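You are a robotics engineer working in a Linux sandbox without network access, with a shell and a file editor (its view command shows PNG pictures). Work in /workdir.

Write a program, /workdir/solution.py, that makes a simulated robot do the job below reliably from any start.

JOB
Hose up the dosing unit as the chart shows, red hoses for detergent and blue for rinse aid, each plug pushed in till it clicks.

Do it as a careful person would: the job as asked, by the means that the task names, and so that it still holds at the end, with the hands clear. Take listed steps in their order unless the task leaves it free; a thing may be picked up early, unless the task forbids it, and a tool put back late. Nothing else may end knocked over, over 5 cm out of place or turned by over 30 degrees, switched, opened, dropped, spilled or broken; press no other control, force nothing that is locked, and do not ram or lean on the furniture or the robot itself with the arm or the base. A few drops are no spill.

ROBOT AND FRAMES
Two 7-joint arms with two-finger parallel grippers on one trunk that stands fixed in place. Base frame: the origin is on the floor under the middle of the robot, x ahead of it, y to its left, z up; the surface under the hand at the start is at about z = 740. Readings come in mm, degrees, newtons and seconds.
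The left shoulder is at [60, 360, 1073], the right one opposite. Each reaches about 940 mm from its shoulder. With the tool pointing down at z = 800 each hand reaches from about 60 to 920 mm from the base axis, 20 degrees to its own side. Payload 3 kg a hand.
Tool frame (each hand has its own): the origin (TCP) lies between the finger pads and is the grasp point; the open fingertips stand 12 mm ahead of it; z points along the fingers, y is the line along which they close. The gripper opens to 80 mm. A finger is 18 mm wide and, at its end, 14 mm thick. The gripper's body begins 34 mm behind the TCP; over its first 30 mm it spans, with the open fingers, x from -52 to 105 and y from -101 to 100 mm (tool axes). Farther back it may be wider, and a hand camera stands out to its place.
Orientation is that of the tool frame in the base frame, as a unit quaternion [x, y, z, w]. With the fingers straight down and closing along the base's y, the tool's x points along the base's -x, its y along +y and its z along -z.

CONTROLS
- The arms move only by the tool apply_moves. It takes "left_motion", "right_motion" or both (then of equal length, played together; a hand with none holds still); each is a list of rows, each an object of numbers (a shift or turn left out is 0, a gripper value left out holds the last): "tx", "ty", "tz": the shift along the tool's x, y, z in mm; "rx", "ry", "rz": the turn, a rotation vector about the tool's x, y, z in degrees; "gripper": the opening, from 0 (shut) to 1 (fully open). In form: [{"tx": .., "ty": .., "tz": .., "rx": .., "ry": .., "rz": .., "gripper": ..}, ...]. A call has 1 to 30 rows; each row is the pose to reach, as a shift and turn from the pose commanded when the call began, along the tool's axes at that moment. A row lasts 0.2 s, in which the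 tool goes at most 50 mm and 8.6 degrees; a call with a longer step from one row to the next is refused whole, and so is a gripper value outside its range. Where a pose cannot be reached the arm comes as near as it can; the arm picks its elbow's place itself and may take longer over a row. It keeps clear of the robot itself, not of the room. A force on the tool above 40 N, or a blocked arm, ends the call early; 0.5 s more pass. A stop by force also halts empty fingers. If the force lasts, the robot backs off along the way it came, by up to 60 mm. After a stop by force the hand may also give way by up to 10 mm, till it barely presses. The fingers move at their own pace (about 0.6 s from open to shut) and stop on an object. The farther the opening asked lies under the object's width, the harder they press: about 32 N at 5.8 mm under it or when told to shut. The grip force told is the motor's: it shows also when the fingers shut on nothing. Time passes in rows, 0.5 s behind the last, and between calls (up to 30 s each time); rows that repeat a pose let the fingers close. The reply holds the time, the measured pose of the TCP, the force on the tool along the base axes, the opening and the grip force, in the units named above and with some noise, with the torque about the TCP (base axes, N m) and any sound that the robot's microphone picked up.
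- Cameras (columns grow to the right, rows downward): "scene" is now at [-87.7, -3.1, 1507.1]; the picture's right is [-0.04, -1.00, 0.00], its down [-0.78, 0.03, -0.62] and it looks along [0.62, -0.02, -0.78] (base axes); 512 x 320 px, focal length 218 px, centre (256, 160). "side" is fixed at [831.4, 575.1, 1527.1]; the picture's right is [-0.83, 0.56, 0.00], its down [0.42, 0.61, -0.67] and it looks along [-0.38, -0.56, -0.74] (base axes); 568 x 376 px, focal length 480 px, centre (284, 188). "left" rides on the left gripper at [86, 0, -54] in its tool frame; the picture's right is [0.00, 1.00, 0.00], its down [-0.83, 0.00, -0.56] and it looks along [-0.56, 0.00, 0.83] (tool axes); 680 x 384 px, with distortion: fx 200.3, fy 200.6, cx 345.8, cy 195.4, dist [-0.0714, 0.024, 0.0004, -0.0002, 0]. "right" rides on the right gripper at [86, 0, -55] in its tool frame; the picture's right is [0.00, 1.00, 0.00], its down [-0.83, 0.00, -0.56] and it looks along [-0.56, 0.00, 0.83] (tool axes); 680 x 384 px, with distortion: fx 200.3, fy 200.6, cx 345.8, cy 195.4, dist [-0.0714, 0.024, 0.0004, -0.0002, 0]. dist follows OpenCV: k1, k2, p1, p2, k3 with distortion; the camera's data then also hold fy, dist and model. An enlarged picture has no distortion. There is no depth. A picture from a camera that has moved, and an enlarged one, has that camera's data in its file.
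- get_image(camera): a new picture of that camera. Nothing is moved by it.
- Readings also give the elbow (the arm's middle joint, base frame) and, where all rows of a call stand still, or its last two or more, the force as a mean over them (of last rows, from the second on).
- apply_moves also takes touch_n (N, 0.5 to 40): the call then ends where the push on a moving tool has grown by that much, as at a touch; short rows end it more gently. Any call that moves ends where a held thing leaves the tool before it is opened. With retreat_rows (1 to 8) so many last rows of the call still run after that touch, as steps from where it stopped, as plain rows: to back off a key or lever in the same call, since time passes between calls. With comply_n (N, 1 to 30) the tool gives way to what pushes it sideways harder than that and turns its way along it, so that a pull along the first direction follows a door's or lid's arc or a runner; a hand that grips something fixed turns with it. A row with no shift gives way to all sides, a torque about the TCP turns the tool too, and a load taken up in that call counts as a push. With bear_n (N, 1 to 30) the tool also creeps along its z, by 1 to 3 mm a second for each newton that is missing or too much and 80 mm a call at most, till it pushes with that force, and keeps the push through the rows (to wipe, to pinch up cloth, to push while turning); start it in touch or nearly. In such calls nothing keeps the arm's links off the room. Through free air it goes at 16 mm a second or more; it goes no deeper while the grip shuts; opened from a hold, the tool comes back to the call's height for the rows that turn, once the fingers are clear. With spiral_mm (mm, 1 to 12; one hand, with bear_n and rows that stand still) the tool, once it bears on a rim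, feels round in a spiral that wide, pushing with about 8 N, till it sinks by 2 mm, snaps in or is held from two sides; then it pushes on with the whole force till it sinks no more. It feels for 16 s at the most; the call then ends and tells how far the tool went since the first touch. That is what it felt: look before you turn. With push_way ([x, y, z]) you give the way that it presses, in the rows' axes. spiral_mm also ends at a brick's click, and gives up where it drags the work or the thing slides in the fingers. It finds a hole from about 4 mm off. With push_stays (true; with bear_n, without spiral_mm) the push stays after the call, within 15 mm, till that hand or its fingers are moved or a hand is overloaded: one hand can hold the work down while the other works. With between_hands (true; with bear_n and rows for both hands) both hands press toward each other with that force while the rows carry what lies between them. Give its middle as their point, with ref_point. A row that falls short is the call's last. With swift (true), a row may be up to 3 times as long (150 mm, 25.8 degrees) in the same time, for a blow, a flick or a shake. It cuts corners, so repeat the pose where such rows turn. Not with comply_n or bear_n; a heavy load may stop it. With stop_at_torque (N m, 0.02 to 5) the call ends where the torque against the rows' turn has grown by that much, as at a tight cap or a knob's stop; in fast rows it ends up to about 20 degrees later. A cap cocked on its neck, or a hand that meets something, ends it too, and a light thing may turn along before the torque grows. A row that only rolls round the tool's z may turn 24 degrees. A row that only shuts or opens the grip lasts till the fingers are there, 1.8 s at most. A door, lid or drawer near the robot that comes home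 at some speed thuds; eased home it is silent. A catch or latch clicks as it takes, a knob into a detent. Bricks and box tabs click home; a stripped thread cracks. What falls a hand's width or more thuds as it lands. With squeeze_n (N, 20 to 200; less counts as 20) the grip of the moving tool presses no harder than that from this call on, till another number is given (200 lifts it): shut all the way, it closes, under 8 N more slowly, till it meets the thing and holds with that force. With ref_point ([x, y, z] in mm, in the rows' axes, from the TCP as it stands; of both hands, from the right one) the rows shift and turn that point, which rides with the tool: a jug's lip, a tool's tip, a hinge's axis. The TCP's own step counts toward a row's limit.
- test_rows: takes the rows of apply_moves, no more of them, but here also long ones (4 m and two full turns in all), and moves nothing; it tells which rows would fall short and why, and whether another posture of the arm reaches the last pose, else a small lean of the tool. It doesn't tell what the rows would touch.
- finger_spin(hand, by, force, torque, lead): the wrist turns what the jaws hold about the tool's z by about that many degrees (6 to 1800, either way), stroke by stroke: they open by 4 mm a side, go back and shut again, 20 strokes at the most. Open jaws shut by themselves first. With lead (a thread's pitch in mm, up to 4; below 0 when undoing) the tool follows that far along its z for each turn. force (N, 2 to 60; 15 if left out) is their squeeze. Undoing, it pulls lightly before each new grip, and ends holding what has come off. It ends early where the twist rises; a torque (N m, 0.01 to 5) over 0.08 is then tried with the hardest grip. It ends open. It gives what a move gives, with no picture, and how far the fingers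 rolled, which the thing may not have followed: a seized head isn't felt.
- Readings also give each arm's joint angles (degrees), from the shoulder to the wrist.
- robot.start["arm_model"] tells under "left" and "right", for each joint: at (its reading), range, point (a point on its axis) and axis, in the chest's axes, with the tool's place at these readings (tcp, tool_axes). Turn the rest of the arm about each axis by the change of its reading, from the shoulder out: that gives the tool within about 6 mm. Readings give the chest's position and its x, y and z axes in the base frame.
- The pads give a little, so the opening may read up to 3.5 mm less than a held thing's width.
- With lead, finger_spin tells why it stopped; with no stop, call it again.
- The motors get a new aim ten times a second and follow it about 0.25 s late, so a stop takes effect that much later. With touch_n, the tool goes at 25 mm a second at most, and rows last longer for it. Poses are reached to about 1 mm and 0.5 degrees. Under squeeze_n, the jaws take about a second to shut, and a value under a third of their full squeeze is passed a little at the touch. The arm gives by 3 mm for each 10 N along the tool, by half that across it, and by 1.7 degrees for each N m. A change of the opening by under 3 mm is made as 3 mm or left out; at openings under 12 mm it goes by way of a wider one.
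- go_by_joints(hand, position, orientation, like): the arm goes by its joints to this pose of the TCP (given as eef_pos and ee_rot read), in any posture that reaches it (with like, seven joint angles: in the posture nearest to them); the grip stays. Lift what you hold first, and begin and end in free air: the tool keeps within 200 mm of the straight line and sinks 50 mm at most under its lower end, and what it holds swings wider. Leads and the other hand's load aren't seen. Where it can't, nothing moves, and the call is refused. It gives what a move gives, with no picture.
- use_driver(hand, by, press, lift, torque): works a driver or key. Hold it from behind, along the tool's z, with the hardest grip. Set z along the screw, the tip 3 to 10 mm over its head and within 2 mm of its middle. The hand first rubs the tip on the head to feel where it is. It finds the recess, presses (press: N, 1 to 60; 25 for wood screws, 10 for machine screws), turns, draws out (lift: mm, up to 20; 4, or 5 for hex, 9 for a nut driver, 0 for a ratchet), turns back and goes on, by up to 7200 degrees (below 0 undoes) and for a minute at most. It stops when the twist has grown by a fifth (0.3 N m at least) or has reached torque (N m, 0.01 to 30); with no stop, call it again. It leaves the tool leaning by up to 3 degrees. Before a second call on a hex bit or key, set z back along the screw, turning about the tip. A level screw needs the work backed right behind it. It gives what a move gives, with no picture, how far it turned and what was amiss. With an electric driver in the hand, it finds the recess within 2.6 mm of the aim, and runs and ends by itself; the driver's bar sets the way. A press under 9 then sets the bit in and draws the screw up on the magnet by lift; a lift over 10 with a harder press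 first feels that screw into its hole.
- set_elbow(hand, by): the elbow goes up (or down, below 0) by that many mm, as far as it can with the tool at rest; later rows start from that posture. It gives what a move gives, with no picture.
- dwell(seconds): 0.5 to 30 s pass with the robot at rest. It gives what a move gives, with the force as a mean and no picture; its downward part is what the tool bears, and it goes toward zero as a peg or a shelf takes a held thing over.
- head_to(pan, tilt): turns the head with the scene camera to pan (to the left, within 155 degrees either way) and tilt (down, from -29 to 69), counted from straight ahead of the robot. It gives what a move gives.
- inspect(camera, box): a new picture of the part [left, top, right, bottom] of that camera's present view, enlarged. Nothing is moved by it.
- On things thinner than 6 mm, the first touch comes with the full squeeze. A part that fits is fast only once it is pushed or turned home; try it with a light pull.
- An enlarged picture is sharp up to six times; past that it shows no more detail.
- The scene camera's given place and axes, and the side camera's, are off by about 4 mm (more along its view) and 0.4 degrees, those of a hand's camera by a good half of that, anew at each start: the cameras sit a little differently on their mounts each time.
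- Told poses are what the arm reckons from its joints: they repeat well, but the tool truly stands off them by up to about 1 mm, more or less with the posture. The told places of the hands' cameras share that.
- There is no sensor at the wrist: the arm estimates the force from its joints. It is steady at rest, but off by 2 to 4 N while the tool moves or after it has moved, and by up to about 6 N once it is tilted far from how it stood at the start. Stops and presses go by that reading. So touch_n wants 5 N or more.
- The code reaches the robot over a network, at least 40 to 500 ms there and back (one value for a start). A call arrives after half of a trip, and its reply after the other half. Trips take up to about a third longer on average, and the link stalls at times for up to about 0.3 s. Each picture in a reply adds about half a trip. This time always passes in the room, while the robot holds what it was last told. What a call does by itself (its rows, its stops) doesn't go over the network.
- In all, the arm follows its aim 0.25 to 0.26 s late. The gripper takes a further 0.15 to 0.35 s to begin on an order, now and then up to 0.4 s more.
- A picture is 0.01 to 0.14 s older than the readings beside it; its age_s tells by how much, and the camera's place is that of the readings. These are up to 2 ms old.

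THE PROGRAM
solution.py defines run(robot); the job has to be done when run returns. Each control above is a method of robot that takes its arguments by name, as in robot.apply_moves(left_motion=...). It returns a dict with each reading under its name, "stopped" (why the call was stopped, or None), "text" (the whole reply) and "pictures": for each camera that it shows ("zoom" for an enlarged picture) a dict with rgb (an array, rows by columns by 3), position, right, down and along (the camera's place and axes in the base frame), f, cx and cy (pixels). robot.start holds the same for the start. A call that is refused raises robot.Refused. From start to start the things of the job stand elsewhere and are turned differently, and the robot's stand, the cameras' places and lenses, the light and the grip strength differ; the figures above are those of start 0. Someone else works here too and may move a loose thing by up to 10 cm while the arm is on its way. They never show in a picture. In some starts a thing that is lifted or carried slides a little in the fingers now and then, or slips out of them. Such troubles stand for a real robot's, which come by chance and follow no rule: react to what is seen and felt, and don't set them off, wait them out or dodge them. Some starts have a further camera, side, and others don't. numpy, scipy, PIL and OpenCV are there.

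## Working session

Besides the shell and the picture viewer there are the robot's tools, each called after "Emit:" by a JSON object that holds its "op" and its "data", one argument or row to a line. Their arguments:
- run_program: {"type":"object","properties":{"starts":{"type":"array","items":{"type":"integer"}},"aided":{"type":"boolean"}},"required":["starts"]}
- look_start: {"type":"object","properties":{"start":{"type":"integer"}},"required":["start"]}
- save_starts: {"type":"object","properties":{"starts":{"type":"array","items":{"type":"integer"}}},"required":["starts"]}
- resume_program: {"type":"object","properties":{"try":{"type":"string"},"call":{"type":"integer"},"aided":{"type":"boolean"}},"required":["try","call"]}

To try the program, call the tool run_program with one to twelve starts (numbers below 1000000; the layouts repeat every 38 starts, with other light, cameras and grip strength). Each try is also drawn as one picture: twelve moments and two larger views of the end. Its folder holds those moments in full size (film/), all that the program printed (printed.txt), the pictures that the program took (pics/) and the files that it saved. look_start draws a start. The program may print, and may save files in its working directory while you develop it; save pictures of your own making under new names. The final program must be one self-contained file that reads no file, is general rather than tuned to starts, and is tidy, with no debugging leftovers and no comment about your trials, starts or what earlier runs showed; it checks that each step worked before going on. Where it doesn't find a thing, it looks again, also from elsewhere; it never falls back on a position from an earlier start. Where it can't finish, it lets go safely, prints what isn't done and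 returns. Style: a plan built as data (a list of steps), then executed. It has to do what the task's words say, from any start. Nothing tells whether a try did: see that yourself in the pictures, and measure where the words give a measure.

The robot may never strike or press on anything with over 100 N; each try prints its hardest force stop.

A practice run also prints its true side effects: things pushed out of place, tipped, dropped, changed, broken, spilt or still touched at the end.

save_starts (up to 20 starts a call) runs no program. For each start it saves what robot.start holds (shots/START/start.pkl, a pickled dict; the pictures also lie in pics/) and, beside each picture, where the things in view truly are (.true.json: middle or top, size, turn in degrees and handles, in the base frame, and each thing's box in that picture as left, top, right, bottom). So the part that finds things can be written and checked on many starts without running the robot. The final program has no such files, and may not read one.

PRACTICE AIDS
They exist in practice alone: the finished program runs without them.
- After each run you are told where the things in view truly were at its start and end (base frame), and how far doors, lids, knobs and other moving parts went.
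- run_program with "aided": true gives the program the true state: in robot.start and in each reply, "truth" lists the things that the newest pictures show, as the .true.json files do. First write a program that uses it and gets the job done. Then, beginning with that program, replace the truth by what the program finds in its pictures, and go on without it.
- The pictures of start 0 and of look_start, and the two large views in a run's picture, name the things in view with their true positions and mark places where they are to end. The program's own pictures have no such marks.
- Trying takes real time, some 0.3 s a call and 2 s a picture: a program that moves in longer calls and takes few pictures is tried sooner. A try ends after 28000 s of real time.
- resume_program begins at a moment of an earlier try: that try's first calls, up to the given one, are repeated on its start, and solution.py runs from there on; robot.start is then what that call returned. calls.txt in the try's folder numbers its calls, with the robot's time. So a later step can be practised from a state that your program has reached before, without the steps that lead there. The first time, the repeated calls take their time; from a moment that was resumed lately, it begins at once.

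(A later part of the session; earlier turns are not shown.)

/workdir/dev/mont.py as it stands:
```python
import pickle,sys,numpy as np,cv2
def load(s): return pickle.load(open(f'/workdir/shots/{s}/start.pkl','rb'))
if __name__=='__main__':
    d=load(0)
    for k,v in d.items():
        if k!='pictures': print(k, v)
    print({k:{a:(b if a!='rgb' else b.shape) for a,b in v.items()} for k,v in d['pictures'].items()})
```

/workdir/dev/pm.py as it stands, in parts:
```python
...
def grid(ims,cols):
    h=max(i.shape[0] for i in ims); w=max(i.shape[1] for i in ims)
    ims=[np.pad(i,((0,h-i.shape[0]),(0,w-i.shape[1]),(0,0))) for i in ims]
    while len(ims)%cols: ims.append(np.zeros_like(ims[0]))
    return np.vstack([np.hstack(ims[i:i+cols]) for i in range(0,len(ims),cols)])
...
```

Emit:
{"op": "run_program", "data": {
  "starts": [0,1,3],
  "aided": true
}}

```text
start 0: the program ran to its end; ended at 5 s after 6 calls; force stops 0; side effects: none; picture: runs/005_start0/film.png
truly, at the start (base frame, mm): red hose middle [409.0, 113.0, 744.0]; red hose plug middle [397.0, 377.0, 748.0], turned -74.0 degrees; red hose plug middle [423.0, -151.0, 748.0], turned -95.0 degrees; blue hose middle [440.0, -25.0, 744.0]; blue hose plug middle [451.0, 239.0, 748.0], turned 14.0 degrees; blue hose plug middle [419.0, -287.0, 748.0], turned 49.0 degrees; red hose middle [525.0, -100.0, 746.0]; red hose plug middle [538.0, 162.0, 749.0], turned 83.0 degrees; red hose plug middle [516.0, -361.0, 748.0], turned -9.0 degrees; blue hose middle [519.0, 47.0, 746.0]; blue hose plug middle [554.0, 307.0, 748.0], turned 157.0 degrees; blue hose plug middle [481.0, -212.0, 748.0], turned 30.0 degrees; blanking plug middle [658.0, -235.0, 798.0], turned 90.0 degrees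; stacking post middle [478.0, 480.0, 785.0], turned 90.0 degrees; hose chart middle [846.0, 19.0, 903.0], turned -105.0 degrees; orange marker peg middle [420.0, 509.0, 767.0], turned 90.0 degrees
truly, at the end (base frame, mm): red hose middle [409.0, 113.0, 744.0]; red hose plug middle [397.0, 377.0, 748.0], turned -74.0 degrees; red hose plug middle [423.0, -151.0, 748.0], turned -95.0 degrees; blue hose middle [440.0, -25.0, 744.0]; blue hose plug middle [451.0, 239.0, 748.0], turned 14.0 degrees; blue hose plug middle [419.0, -287.0, 748.0], turned 49.0 degrees; red hose middle [525.0, -100.0, 746.0]; red hose plug middle [538.0, 162.0, 749.0], turned 83.0 degrees; red hose plug middle [516.0, -361.0, 748.0], turned -9.0 degrees; blue hose middle [519.0, 47.0, 746.0]; blue hose plug middle [554.0, 307.0, 748.0], turned 157.0 degrees; blue hose plug middle [481.0, -212.0, 748.0], turned 30.0 degrees; blanking plug middle [658.0, -235.0, 798.0], turned 90.0 degrees; stacking post middle [478.0, 480.0, 785.0], turned 90.0 degrees; hose chart middle [846.0, 19.0, 903.0], turned -105.0 degrees; stacking post middle [478.0, 538.0, 785.0], turned 90.0 degrees
time: 1.7
left_eef_pos: [563.1, 169.9, 1059.9]
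left_ee_rot: [0.001, 0.991, 0.002, -0.131]
left_force: [1.1, -0.1, 2.3]
left_ft_torque: [0.05, 0.07, 0.07]
left_finger_gap: 80.1
left_gripper_force: 0.2
left_joint angles: [14.6, 7.3, 4.7, 108.8, 4.2, 78.2, 17.9]
left_elbow: [176.0, 323.1, 1376.2]
right_eef_pos: [562.7, -200.7, 1060.0]
right_ee_rot: [0.0, 0.991, 0.001, -0.132]
right_force: [-0.4, -0.7, 1.0]
right_ft_torque: [0.06, -0.06, -0.04]
right_finger_gap: 80.1
right_gripper_force: 0.0
right_joint angles: [9.4, 5.7, 6.9, 110.8, 3.7, 78.1, 15.2]
right_elbow: [170.0, -332.1, 1379.1]
left joints allow a turn about the tool's z of: [220.0, -100.0]
right joints allow a turn about the tool's z of: [100.0, -220.0]
chest position: [0.2, 0.0, 1073.0]
chest axes: [[1.0, 0.0, 0.0], [0.0, 1.0, 0.0], [0.0, 0.0, 1.0]]
head pan, tilt: [-2.3, 51.6]
time: 5.0
left_eef_pos: [537.3, 204.7, 1009.9]
left_ee_rot: [0.573, 0.819, 0.021, -0.035]
left_force: [1.5, -2.3, 1.8]
left_ft_torque: [0.23, 0.17, 0.08]
left_finger_gap: 80.1
left_gripper_force: 0.1
left_joint angles: [13.3, -2.0, 5.7, 129.7, -4.0, 55.5, -48.6]
left_elbow: [127.1, 336.2, 1392.0]
right_eef_pos: [538.1, -145.4, 999.4]
right_ee_rot: [-0.573, 0.818, -0.025, -0.034]
right_force: [0.9, -0.4, 1.8]
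right_ft_torque: [0.22, 0.06, 0.01]
right_finger_gap: 80.1
right_gripper_force: 0.1
right_joint angles: [12.5, 2.6, 12.8, 125.8, -5.0, 55.2, -41.7]
right_elbow: [149.1, -322.0, 1384.9]
left joints allow a turn about the tool's z of: [160.0, -160.0]
right joints allow a turn about the tool's z of: [160.0, -160.0]
chest position: [0.2, 0.0, 1073.0]
chest axes: [[1.0, 0.0, 0.0], [0.0, 1.0, 0.0], [0.0, 0.0, 1.0]]
head pan, tilt: [-2.3, 51.6]

start 1: the program ran to its end; ended at 5 s after 6 calls; force stops 0; side effects: none; picture: runs/005_start1/film.png
truly, at the start (base frame, mm): red hose middle [335.0, 150.0, 747.0]; red hose plug middle [286.0, 376.0, 748.0], turned -65.0 degrees; red hose plug middle [293.0, -31.0, 754.0], turned 32.0 degrees; blue hose middle [305.0, -10.0, 745.0]; blue hose plug middle [343.0, 247.0, 748.0], turned 74.0 degrees; blue hose plug middle [317.0, -273.0, 748.0], turned 41.0 degrees; red hose middle [438.0, -160.0, 745.0]; red hose plug middle [446.0, 97.0, 749.0], turned 76.0 degrees; red hose plug middle [458.0, -421.0, 748.0], turned 85.0 degrees; blue hose middle [454.0, -64.0, 752.0]; blue hose plug middle [412.0, 193.0, 748.0], turned -59.0 degrees; blue hose plug middle [530.0, -311.0, 796.0], turned -66.0 degrees; blanking plug middle [558.0, -285.0, 798.0], turned 90.0 degrees; hose chart middle [755.0, 5.0, 903.0], turned -86.0 degrees; stacking post middle [378.0, 430.0, 785.0], turned 90.0 degrees; cross divider middle [585.0, 517.0, 771.0], turned -90.0 degrees
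truly, at the end (base frame, mm): red hose middle [335.0, 150.0, 747.0]; red hose plug middle [286.0, 376.0, 748.0], turned -65.0 degrees; red hose plug middle [293.0, -31.0, 754.0], turned 32.0 degrees; blue hose middle [305.0, -10.0, 745.0]; blue hose plug middle [343.0, 247.0, 748.0], turned 74.0 degrees; blue hose plug middle [317.0, -273.0, 748.0], turned 41.0 degrees; red hose middle [438.0, -160.0, 745.0]; red hose plug middle [446.0, 97.0, 749.0], turned 76.0 degrees; red hose plug middle [458.0, -421.0, 748.0], turned 85.0 degrees; blue hose middle [454.0, -64.0, 752.0]; blue hose plug middle [412.0, 193.0, 748.0], turned -59.0 degrees; blue hose plug middle [530.0, -311.0, 796.0], turned -66.0 degrees; blanking plug middle [558.0, -285.0, 798.0], turned 90.0 degrees; stacking post middle [378.0, 430.0, 785.0], turned 90.0 degrees; hose chart middle [755.0, 5.0, 903.0], turned -86.0 degrees; stacking post middle [378.0, 488.0, 785.0], turned 90.0 degrees
time: 1.6
left_eef_pos: [462.8, 169.9, 1060.7]
left_ee_rot: [-0.001, 0.992, 0.002, -0.13]
left_force: [2.5, -0.6, 0.5]
left_ft_torque: [0.25, 0.31, 0.06]
left_finger_gap: 80.1
left_gripper_force: 0.1
left_joint angles: [14.9, -8.8, 7.7, 128.0, 6.9, 74.7, 20.0]
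left_elbow: [87.8, 341.2, 1397.8]
right_eef_pos: [462.6, -200.2, 1060.0]
right_ee_rot: [0.001, 0.992, 0.0, -0.13]
right_force: [-0.3, 0.2, 0.4]
right_ft_torque: [0.14, -0.19, 0.01]
right_finger_gap: 80.1
right_gripper_force: 0.0
right_joint angles: [7.6, -10.8, 11.4, 130.1, 7.1, 74.8, 16.0]
right_elbow: [77.8, -341.1, 1399.1]
left joints allow a turn about the tool's z of: [230.0, -100.0]
right joints allow a turn about the tool's z of: [100.0, -230.0]
chest position: [-0.0, 0.2, 1072.9]
chest axes: [[1.0, 0.0001, 0.0], [-0.0001, 1.0, -0.0001], [0.0, 0.0001, 1.0]]
head pan, tilt: [2.7, 55.4]
time: 4.6
left_eef_pos: [437.6, 154.7, 1009.4]
left_ee_rot: [0.575, 0.817, 0.024, -0.037]
left_force: [1.1, 0.0, 2.5]
left_ft_torque: [0.2, 0.1, 0.0]
left_finger_gap: 80.1
left_gripper_force: 0.0
left_joint angles: [22.1, -13.7, 7.4, 142.6, -1.8, 55.0, -40.0]
left_elbow: [60.0, 348.2, 1399.1]
right_eef_pos: [437.9, -195.3, 999.7]
right_ee_rot: [-0.575, 0.817, -0.026, -0.038]
right_force: [-0.3, 0.7, 0.4]
right_ft_torque: [0.11, -0.06, 0.1]
right_finger_gap: 80.1
right_gripper_force: 0.1
right_joint angles: [15.7, -16.1, 9.1, 146.6, -1.5, 53.1, -45.0]
right_elbow: [47.1, -350.0, 1398.8]
left joints allow a turn about the tool's z of: [170.0, -160.0]
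right joints allow a turn about the tool's z of: [170.0, -170.0]
chest position: [-0.0, 0.1, 1072.9]
chest axes: [[1.0, 0.0, 0.0], [0.0, 1.0, 0.0], [0.0, 0.0, 1.0]]
head pan, tilt: [2.7, 55.4]

start 3: the program ran to its end; ended at 5 s after 6 calls; force stops 0; side effects: none; picture: runs/005_start3/film.png
truly, at the start (base frame, mm): red hose middle [296.0, 122.0, 744.0]; red hose plug middle [313.0, 385.0, 748.0], turned -65.0 degrees; red hose plug middle [280.0, -141.0, 748.0], turned -83.0 degrees; blue hose middle [368.0, -53.0, 744.0]; blue hose plug middle [346.0, 209.0, 748.0], turned -57.0 degrees; blue hose plug middle [391.0, -316.0, 748.0], turned -74.0 degrees; red hose middle [432.0, -29.0, 744.0]; red hose plug middle [433.0, 235.0, 748.0], turned -62.0 degrees; red hose plug middle [431.0, -292.0, 748.0], turned -79.0 degrees; blue hose middle [479.0, -44.0, 744.0]; blue hose plug middle [469.0, 219.0, 748.0], turned -60.0 degrees; blue hose plug middle [488.0, -307.0, 748.0], turned -77.0 degrees; blanking plug middle [558.0, -235.0, 798.0], turned 90.0 degrees; hose chart middle [775.0, 84.0, 903.0], turned -79.0 degrees; stacking post middle [378.0, 480.0, 785.0], turned 90.0 degrees; cross divider middle [535.0, 567.0, 771.0], turned -90.0 degrees
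truly, at the end (base frame, mm): red hose middle [296.0, 122.0, 744.0]; red hose plug middle [313.0, 385.0, 748.0], turned -65.0 degrees; red hose plug middle [280.0, -141.0, 748.0], turned -83.0 degrees; blue hose middle [368.0, -53.0, 744.0]; blue hose plug middle [346.0, 209.0, 748.0], turned -57.0 degrees; blue hose plug middle [391.0, -316.0, 748.0], turned -74.0 degrees; red hose middle [432.0, -29.0, 744.0]; red hose plug middle [433.0, 235.0, 748.0], turned -62.0 degrees; red hose plug middle [431.0, -292.0, 748.0], turned -79.0 degrees; blue hose middle [479.0, -44.0, 744.0]; blue hose plug middle [469.0, 219.0, 748.0], turned -60.0 degrees; blue hose plug middle [488.0, -307.0, 748.0], turned -77.0 degrees; blanking plug middle [558.0, -235.0, 798.0], turned 90.0 degrees; stacking post middle [378.0, 480.0, 785.0], turned 90.0 degrees; hose chart middle [775.0, 84.0, 903.0], turned -79.0 degrees; stacking post middle [378.0, 538.0, 785.0], turned 90.0 degrees
time: 1.5
left_eef_pos: [463.0, 169.5, 1059.9]
left_ee_rot: [0.0, 0.992, 0.0, -0.13]
left_force: [1.1, -0.2, -1.1]
left_ft_torque: [-0.13, 0.19, 0.27]
left_finger_gap: 79.9
left_gripper_force: 0.0
left_joint angles: [13.8, -8.8, 8.8, 128.1, 7.2, 74.5, 19.6]
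left_elbow: [88.0, 340.0, 1398.0]
right_eef_pos: [462.9, -199.7, 1060.1]
right_ee_rot: [0.002, 0.992, 0.0, -0.128]
right_force: [0.2, 0.3, -0.1]
right_ft_torque: [-0.1, 0.09, -0.05]
right_finger_gap: 79.9
right_gripper_force: 0.2
right_joint angles: [13.1, -10.7, 6.3, 130.2, 6.1, 74.5, 17.0]
right_elbow: [79.0, -346.1, 1399.1]
left joints allow a turn about the tool's z of: [230.0, -100.0]
right joints allow a turn about the tool's z of: [100.0, -230.0]
chest position: [-0.0, -0.2, 1073.2]
chest axes: [[1.0, -0.0001, 0.0002], [0.0001, 1.0, 0.0], [-0.0002, 0.0, 1.0]]
head pan, tilt: [6.0, 54.9]
time: 4.2
left_eef_pos: [438.3, 205.7, 1010.4]
left_ee_rot: [0.575, 0.817, 0.023, -0.035]
left_force: [0.1, -0.7, 0.0]
left_ft_torque: [-0.11, -0.02, 0.11]
left_finger_gap: 79.9
left_gripper_force: 0.0
left_joint angles: [19.2, -17.8, 4.2, 146.7, -2.7, 54.4, -45.4]
left_elbow: [41.0, 360.1, 1398.9]
right_eef_pos: [437.2, -144.9, 1000.1]
right_ee_rot: [-0.574, 0.817, -0.024, -0.039]
right_force: [0.5, 0.7, 0.9]
right_ft_torque: [0.03, 0.14, -0.07]
right_finger_gap: 79.9
right_gripper_force: 0.1
right_joint angles: [22.2, -11.9, 8.3, 142.2, -1.6, 53.8, -38.8]
right_elbow: [68.9, -343.0, 1399.2]
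left joints allow a turn about the tool's z of: [170.0, -210.0]
right joints allow a turn about the tool's z of: [160.0, -170.0]
chest position: [-0.0, -0.1, 1073.2]
chest axes: [[1.0, 0.0, 0.0002], [0.0, 1.0, -0.0001], [-0.0002, 0.0001, 1.0]]
head pan, tilt: [6.0, 54.9]
```

```bash
cd /workdir; ls; ls dev runs; cat solution.py; cat dev/geo.py dev/kin.py dev/pm.py
```

```text
dev
pics
runs
shots
solution.py
start0
view
dev:
base.py
geo.py
kin.py
m2.py
mont.py
pm.py
scan.py
stats.py
t1.py
t2.py
t3.py
tr.py

runs:
003_start0
004_start0
005_start0
005_start1
005_start3
import math, pickle, time
import numpy as np, cv2
from scipy.spatial.transform import Rotation as Rot
A=lambda *v: np.array(v,float)
def unit(v): v=np.asarray(v,float); return v/np.linalg.norm(v)
def frame(z,x):
    z=unit(z); x=np.asarray(x,float); x=unit(x-z*(x@z)); return np.column_stack([x,np.cross(z,x),z])
DOWN=frame([0,0,-1],[-1,0,0])
class Bot:
    def __init__(s,robot): s.r=robot; s.last=robot.start; s.n=0
    def pose(s,h): return np.array(s.last[h+'_eef_pos'],float),Rot.from_quat(s.last[h+'_ee_rot']).as_matrix()
    def call(s,name,**k):
        r=getattr(s.r,name)(**k)
        if 'left_eef_pos' in r: s.last=r
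        return r
    def rows(s,h,p,R,n,g=None):
        p0,R0=s.pose(h); d=R0.T@(p-p0); w=Rot.from_matrix(R0.T@R).as_rotvec(degrees=True); out=[]
        for i in range(1,n+1):
            row=dict(zip(('tx','ty','tz','rx','ry','rz'),map(float,np.r_[d,w]*i/n)))
            if g is not None: row['gripper']=g
            out.append(row)
        return out
    def move(s,goals,mm=40,deg=8,g=None,**k):
        n=1
        for h,(p,R) in goals.items():
            p0,R0=s.pose(h); n=max(n,math.ceil(np.linalg.norm(p-p0)/mm),math.ceil(np.degrees(Rot.from_matrix(R0.T@R).magnitude())/deg))
        while True:
            m={h+'_motion':s.rows(h,p,R,n,g)[:30] for h,(p,R) in goals.items()}
            r=s.call('apply_moves',**m,**k)
            if n<=30 or r['stopped']: return r
            n-=30
    def save(s,name,obj): pickle.dump(obj,open(name+'.pkl','wb'))
    def shot(s,cam,name,box=None):
        r=s.call('get_image',camera=cam) if box is None else s.call('inspect',camera=cam,box=box)
        s.save(name,r); return r
def E(yaw,tilt): return Rot.from_euler('z',yaw,degrees=True).as_matrix()@Rot.from_euler('y',tilt,degrees=True).as_matrix()@DOWN
def run(robot):
    b=Bot(robot); out={'start':{k:v for k,v in robot.start.items() if k!='pictures'}}
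    def shot(h,n,box=None):
        r=b.call('get_image',camera=h) if box is None else b.call('inspect',camera=h,box=box)
        p=list(r['pictures'].values())[0]; out[n]=dict(p,tool=b.pose(h),truth=r['truth'],hand=h)
    bl=[t for t in robot.start['truth'] if t['name']=='blanking plug'][0]['centre']; bx,by=bl[:2]; out['blank']=bl
    r=b.move({'left':(A(bx-95,170,1060),E(0,15)),'right':(A(bx-95,-200,1060),E(0,15))}); print(r['text'])
    for h in ('left','right'): shot(h,h+'A',[176,55,516,247])
    r=b.move({'left':(A(bx-120,by+440,1010),E(-70,5)),'right':(A(bx-120,by+90,1000),E(70,5))}); print(r['text'])
    for h in ('left','right'): shot(h,h+'B')
    b.save('data',out)
import numpy as np,cv2
def ray(c,uv):
    uv=np.asarray(uv,float).reshape(-1,2)
    if 'dist' in c:
        K=np.array([[c['f'],0,c['cx']],[0,c['fy'],c['cy']],[0,0,1]]); n=cv2.undistortPointsIter(uv[:,None],K,np.array(c['dist'],float),None,None,(3,30,1e-9))[:,0]
    else: n=(uv-[c['cx'],c['cy']])/c['f']
    return n[:,:1]*c['right']+n[:,1:]*c['down']+c['along']
def onplane(c,uv,ax,val):
    d=ray(c,uv); return c['position']+d*((val-c['position'][ax])/d[:,ax])[:,None]
def tri(obs):
    Am=np.zeros((3,3));b=np.zeros(3)
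    for c,uv in obs:
        d=ray(c,uv)[0]; d/=np.linalg.norm(d); M=np.eye(3)-np.outer(d,d); Am+=M; b+=M@c['position']
    return np.linalg.solve(Am,b)
def proj(c,P):
    Q=(np.asarray(P,float).reshape(-1,3)-c['position'])@np.array([c['right'],c['down'],c['along']]).T
    x,y=Q[:,0]/Q[:,2],Q[:,1]/Q[:,2]
    if 'dist' in c:
        k1,k2,p1,p2,k3=c['dist']; r=x*x+y*y; s=1+k1*r+k2*r*r+k3*r**3
        x,y=x*s+2*p1*x*y+p2*(r+2*x*x),y*s+p1*(r+2*y*y)+2*p2*x*y
    return np.column_stack([x*c['f']+c['cx'],y*c.get('fy',c['f'])+c['cy']])
import sys; sys.path.insert(0,'/workdir/dev')
import numpy as np, math
from base import *
from mont import load
class Arm:
    def __init__(s,start,h):
        m=start['arm_model'][h]; c=np.array(start['chest position'])
        s.at=np.array(m['at']); s.lo,s.hi=np.array(m['range']).T
        s.pt=np.array(m['point'])+c; s.ax=np.array(m['axis']); s.ax/=np.linalg.norm(s.ax,axis=1)[:,None]
        s.tcp=np.array(m['tcp'])+c; s.R0=np.array(m['tool_axes']).T
    def fk(s,q):
        Rs=Rot.from_rotvec(s.ax*np.radians(q-s.at)[:,None]).as_matrix()
        R=np.eye(3); t=np.zeros(3); P=[];W=[]
        for i in range(7):
            P.append(R@s.pt[i]+t); W.append(R@s.ax[i])
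            t=t+R@(s.pt[i]-Rs[i]@s.pt[i]); R=R@Rs[i]
        return R@s.tcp+t,R@s.R0,np.array(P),np.array(W)
    def ik(s,p,R,q,n=60):
        q=np.array(q,float)
        for _ in range(n):
            a,B,P,W=s.fk(q); e=np.r_[(p-a)/300,Rot.from_matrix(R@B.T).as_rotvec()]
            if np.abs(e).max()<1e-4: return q
            J=np.vstack([np.cross(W,a-P).T/300,W.T])
            d=J.T@np.linalg.solve(J@J.T+1e-3*np.eye(6),e); d*=min(1,0.4/np.abs(d).max())
            q=np.clip(q+np.degrees(d),s.lo,s.hi)
        return None
    def sig(s,q):
        a,B,P,W=s.fk(q); return np.linalg.svd(np.vstack([np.cross(W,a-P).T/300,W.T]))[1][-1]
Z=A(0,0,1)
def hold(axis,up,th=41):
    TH=math.radians(th); axis=unit(axis); up=unit(up-axis*(up@axis))
    return frame(axis*math.sin(TH)-up*math.cos(TH),axis*math.cos(TH)+up*math.sin(TH))
def head(d): return A(math.cos(math.radians(d)),math.sin(math.radians(d)),0)
import sys,pickle,numpy as np,cv2
def pic(f):
    r=pickle.load(open(f,'rb')); return list(r['pictures'].values())[0]
def grid(ims,cols):
    h=max(i.shape[0] for i in ims); w=max(i.shape[1] for i in ims)
    ims=[np.pad(i,((0,h-i.shape[0]),(0,w-i.shape[1]),(0,0))) for i in ims]
    while len(ims)%cols: ims.append(np.zeros_like(ims[0]))
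    return np.vstack([np.hstack(ims[i:i+cols]) for i in range(0,len(ims),cols)])
if __name__=='__main__':
    d=sys.argv[1]; out=sys.argv[2]; sc=float(sys.argv[3]); cols=int(sys.argv[4]); ims=[]
    for n in sys.argv[5:]:
        rot=n.endswith('^'); n=n.rstrip('^')
        im=pic(f'{d}/{n}.pkl')['rgb'][:,:,::-1].copy()
        if rot: im=im[::-1,::-1].copy()
        im=cv2.resize(im,None,fx=sc,fy=sc,interpolation=cv2.INTER_CUBIC); cv2.putText(im,n,(5,20),0,0.7,(0,255,255),2); ims.append(im)
    cv2.imwrite(out,grid(ims,cols))
```

```bash
cd /workdir; cat dev/scan.py dev/stats.py dev/tr.py dev/mont.py
```

```text
import sys; sys.path.insert(0,'/workdir/dev')
from kin import *
import stats; from stats import HAND,FING,clear
stats.FIX[:]=[((-40,-75,0),(27,75,785)),((-9,-9,0),(9,9,811)),((-5,-5,0),(5,5,823)),((-58,134,0),(35,377,826)),((-65,163,755),(-50,348,815)),((-42,441,0),(25,596,845)),((-25,463,0),(10,574,863)),((-48,433,0),(35,604,760))]
np.set_printoptions(precision=0,suppress=True,linewidth=200)
st=load(0)
def allik(h,p,R):
    "self-motion by q7; returns rows of q5,q6,q7,q4, elbow, wrist"
    S=A(60,360 if h=='left' else -360,1073); a=Arm(st,h); out=[]
    for q7 in np.arange(-209,119,3.):
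        q=a.at.copy(); q[6]=q7; t,B,P,W=a.fk(q)
        w=p+R@B.T@(P[5]-t); a6=R@B.T@W[5]
        d=np.linalg.norm(w-S); l1=math.hypot(316,82.5); l2=math.hypot(384,82.5)
        if d>l1+l2-3: continue
        aw=math.acos((l2*l2+d*d-l1*l1)/(2*l2*d)); cone=aw+math.atan2(82.5,384)
        u=(S-w)/d; e1=unit(u-a6*(u@a6)); e2=np.cross(a6,e1); c=math.cos(cone)/(u@e1)
        if abs(c)>1: continue
        for sg in (1,-1):
            a5=c*e1+sg*math.sqrt(1-c*c)*e2; n=unit(a5-u*(a5@u)); E=w+l2*(u*math.cos(aw)+n*math.sin(aw))
            a4=np.cross(u,n); a4*=np.sign(W[3]@np.cross(S-P[5],P[3]-P[5]))
            def ang(x,y,ax): return math.degrees(math.atan2(np.cross(x,y)@ax,x@y))
            s5=np.sign(W[4]@(P[3]-P[5]))
            q5=(a.at[4]+ang(a4,a6,s5*a5)-ang(W[3],W[5],W[4])+180)%360-180
            q6=(a.at[5]+ang(s5*a5,R[:,2],a6)-ang(W[4],B[:,2],W[5])+100)%360-100
            ae=math.acos((l1*l1+l2*l2-d*d)/(2*l1*l2)); d0=np.linalg.norm(P[5]-S); ae0=math.acos((l1*l1+l2*l2-d0*d0)/(2*l1*l2))
            q4=a.at[3]+math.degrees(ae0-ae)
            m=min(164-abs(q5),q6+33,179-q6,q7+209,119-q7,174-q4,q4-6)
            out.append((m,q4,q5,q6,q7,*E,*w))
    return np.array(out).reshape(-1,11)
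SOCK=dict(boiler=(0,50,785),tank=(0,-50,785),bout=(-10,165,826),bin=(-10,220,826),rout=(-10,288,826),rin=(-10,343,826),rcan=(-8,480,863),bcan=(-8,558,863))
if __name__=='__main__':
  th=float(sys.argv[1])
  for name in sys.argv[2:]:
    print('==',name)
    for psi in range(-60,91,10):
        R=hold(-Z,-head(psi),th); p0=np.array(SOCK[name])+A(0,0,17)-8*head(psi)
        cl=min(clear(HAND@R.T+p0,A(0,0,0)),clear((FING@R.T+p0)[(FING@R.T)[:,2]>-10],A(0,0,0))+3)
        line=f'psi {psi:4d} clear {cl:4.0f} |'
        if cl<1: continue
        for h in ('left','right'):
            for bx,by in [(558,-235),(558,-285),(608,-285),(658,-235),(658,-335)]:
                o=allik(h,p0+A(bx,by,0),R)
                o=o[(o[:,7]>1180)&(o[:,6]>by-325+100)&(o[:,9]>by-325+100)]
                if len(o)==0 or o[:,0].max()<0: line+='      --     '; continue
                k=o[np.argmax(o[:,0])]; line+=f' {k[0]:2.0f}({k[2]:4.0f},{k[3]:3.0f})'
            line+=' |'
        print(line)
import sys; sys.path.insert(0,'/workdir/dev')
from kin import *; from tr import truth
def box(lo,hi,n=7):
    g=np.stack(np.meshgrid(*[np.linspace(a,b,max(2,int((b-a)/n)+1)) for a,b in zip(lo,hi)]),-1).reshape(-1,3)
    return g[((g==lo)|(g==hi)).any(1)]
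HAND=np.vstack([box((-17,-92,-45),(17,92,-37)),box((-24,-101,-100),(24,101,-46)),box((-52,-14,-82),(-28,14,-41)),box((75,-14,-82),(106,14,-46)),box((-44,-44,-160),(44,44,-104),14)])
FING=np.vstack([box((-9,13,-10),(9,27,12)),box((-9,-27,-10),(9,-13,12)),box((-11,20,-37),(11,40,-10)),box((-11,-40,-37),(11,-20,-10))])
FIX=[((-46,-76,0),(22,76,785)),((-9,-9,0),(9,9,823)),((-56,133,0),(36,375,826)),((-66,160,755),(-50,348,815)),((-45,441,0),(30,596,845)),((-25,463,0),(10,574,863)),((-55,433,0),(40,604,760))]
def clear(P,b):
    d=1e9
    for lo,hi in FIX:
        lo=np.array(lo)+b;hi=np.array(hi)+b; d=min(d,np.linalg.norm(np.maximum(0,np.maximum(lo-P,P-hi)),axis=1).min())
    return d
def plugs(s):
    T=truth(s); b=[t for t in T if t['name']=='blanking plug'][0]['centre']; b=A(b[0],b[1],0); out=[]
    import json
    T=json.load(open(f'/workdir/shots/{s}/pics/000_scene.true.json'))['things']
    for i,t in enumerate(T):
        if t['name'].endswith(' hose'):
            C=np.array(t['corners']); pr=[]
            for u in T[i+1:i+3]:
                c=np.array(u['centre']); e=C[np.argmin(np.linalg.norm(C-c,axis=1))]; a=c-e; a[2]=0; pr.append((c,unit(a)))
            out.append((t['name'],pr))
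    return b,out
if __name__=='__main__':
  from collections import Counter
  cnt=Counter()
  for s in range(38):
    b,H=plugs(s); line=[]
    for n,pr in H:
        code=''
        for c,a in pr:
            def test(th,ro,al,z):
                ax=Rot.from_rotvec(Z*al,degrees=True).apply(a); R=hold(ax,Rot.from_rotvec(ax*ro,degrees=True).apply(Z),th); p=c-a*3; p[2]=c[2]-748+z
                P=HAND@R.T+p
                return min(clear(P,b),clear(FING@R.T+p,b),P[:,2].min()-742)
            if test(41,0,0,757)>5: code+='T'; continue
            if any(test(th,0,0,759)>5 for th in (0,-15,15,-25,25)): code+='S'; continue
            if any(test(th,ro,al,759)>5 for th in (0,-20,20) for ro in (-12,0,12) for al in(-20,0,20)): code+='s'; continue
            code+='-'
        line.append(n[0]+':'+code+'%4.0f'%np.linalg.norm(pr[0][0]-pr[1][0])); cnt[code]+=1
    print(s,'  '.join(line))
  print(cnt)
import sys,json,glob; sys.path.insert(0,'/workdir/dev')
from mont import *
def truth(s):
    out=[]
    for f in sorted(glob.glob(f'/workdir/shots/{s}/pics/*.true.json')):
        for t in json.load(open(f))['things']:
            if not any(t['name']==o['name'] and t['centre']==o['centre'] for o in out): out.append(t)
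    return out
if __name__=='__main__':
  for s in range(38):
    d=load(s); T=truth(s)
    bp=[t for t in T if t['name']=='blanking plug']; ch=[t for t in T if t['name']=='hose chart']
    print(s,'side' in d['pictures'],'blank',[ (b['centre'],b['yaw']) for b in bp],'chart',[(c['centre'],c['yaw']) for c in ch],'chest',d['chest position'], 'f',d['pictures']['scene']['f'],d['pictures']['left']['f'],d['pictures']['left']['rgb'].shape)
    print('    ',' '.join(f"{t['name'][0]}({t['centre'][0]:.0f},{t['centre'][1]:.0f},{t['centre'][2]:.0f};{t['tilt']})" for t in T if 'hose plug' in t['name']))
import pickle,sys,numpy as np,cv2
def load(s): return pickle.load(open(f'/workdir/shots/{s}/start.pkl','rb'))
if __name__=='__main__':
    d=load(0)
    for k,v in d.items():
        if k!='pictures': print(k, v)
    print({k:{a:(b if a!='rgb' else b.shape) for a,b in v.items()} for k,v in d['pictures'].items()})
```

```bash
cd /workdir; cat > dev/v5.py <<'E'
import sys,pickle,cv2,numpy as np; sys.path.insert(0,'dev')
from pm import grid
d=pickle.load(open(sys.argv[1]+'/data.pkl','rb'))
ims=[d[k]['rgb'][::-1,::-1,::-1] for k in ('leftA','rightA','leftB','rightB')]
cv2.imwrite('view/a.png',cv2.resize(grid(ims,2),None,fx=1.4,fy=1.4,interpolation=cv2.INTER_CUBIC))
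for k in ('leftA','rightA','leftB','rightB'): print({a:b for a,b in d[k].items() if a not in('rgb','truth')})
E
python3 dev/v5.py runs/005_start0
```

```text
{'position': array([ 494.6,  168.3, 1134.5]), 'right': array([0.0042, 1.    , 0.0027]), 'down': array([ 0.9439, -0.0048,  0.3304]), 'along': array([ 0.3304,  0.0011, -0.9439]), 'f': 379.2, 'cx': 339.2, 'cy': 281.8, 'age_s': 0.107, 'tool': (array([ 563.1,  169.9, 1059.9]), array([[-0.96565013,  0.00250789, -0.25983365],
       [ 0.0014591 ,  0.99998999,  0.00422918],
       [ 0.25984166,  0.00370479, -0.96564413]])), 'hand': 'left'}
{'position': array([ 493. , -200.1, 1136.1]), 'right': array([0.0035, 1.    , 0.0016]), 'down': array([ 0.9451, -0.0038,  0.3269]), 'along': array([ 3.269e-01,  3.000e-04, -9.451e-01]), 'f': 379.2, 'cx': 339.2, 'cy': 281.8, 'age_s': 0.104, 'tool': (array([ 562.7, -200.7, 1060. ]), array([[-9.65134777e-01,  2.64130480e-04, -2.61753306e-01],
       [-2.64130480e-04,  9.99997999e-01,  1.98297959e-03],
       [ 2.61753306e-01,  1.98297959e-03, -9.65132776e-01]])), 'hand': 'right'}
{'position': array([ 508.9,  279.8, 1071.4]), 'right': array([ 0.9403,  0.3403, -0.0048]), 'down': array([ 0.2983, -0.8175,  0.4926]), 'along': array([ 0.1637, -0.4646, -0.8702]), 'f': 200.3, 'cx': 345.8, 'cy': 195.4, 'fy': 200.6, 'dist': array([-0.0714,  0.024 ,  0.0004, -0.0002,  0.    ]), 'model': 'radial', 'age_s': 0.114, 'tool': (array([ 537.3,  204.7, 1009.9]), array([[-0.34138991,  0.93933386, -0.03323887],
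       [ 0.93639608,  0.34295672,  0.07445171],
       [ 0.08133451, -0.00570768, -0.99667052]])), 'hand': 'left'}
{'position': array([ 509.2, -222.1, 1062.3]), 'right': array([-0.9388,  0.3446, -0.0024]), 'down': array([0.2996, 0.8192, 0.4891]), 'along': array([ 0.1704,  0.4584, -0.8722]), 'f': 200.3, 'cx': 345.8, 'cy': 195.4, 'fy': 200.6, 'dist': array([-0.0714,  0.024 ,  0.0004, -0.0002,  0.    ]), 'model': 'radial', 'age_s': 0.111, 'tool': (array([ 538.1, -145.4,  999.4]), array([[-0.34052484, -0.93984792, -0.02699468],
       [-0.93644532,  0.34158766, -0.07992522],
       [ 0.0843386 , -0.00193748, -0.99643527]])), 'hand': 'right'}
```

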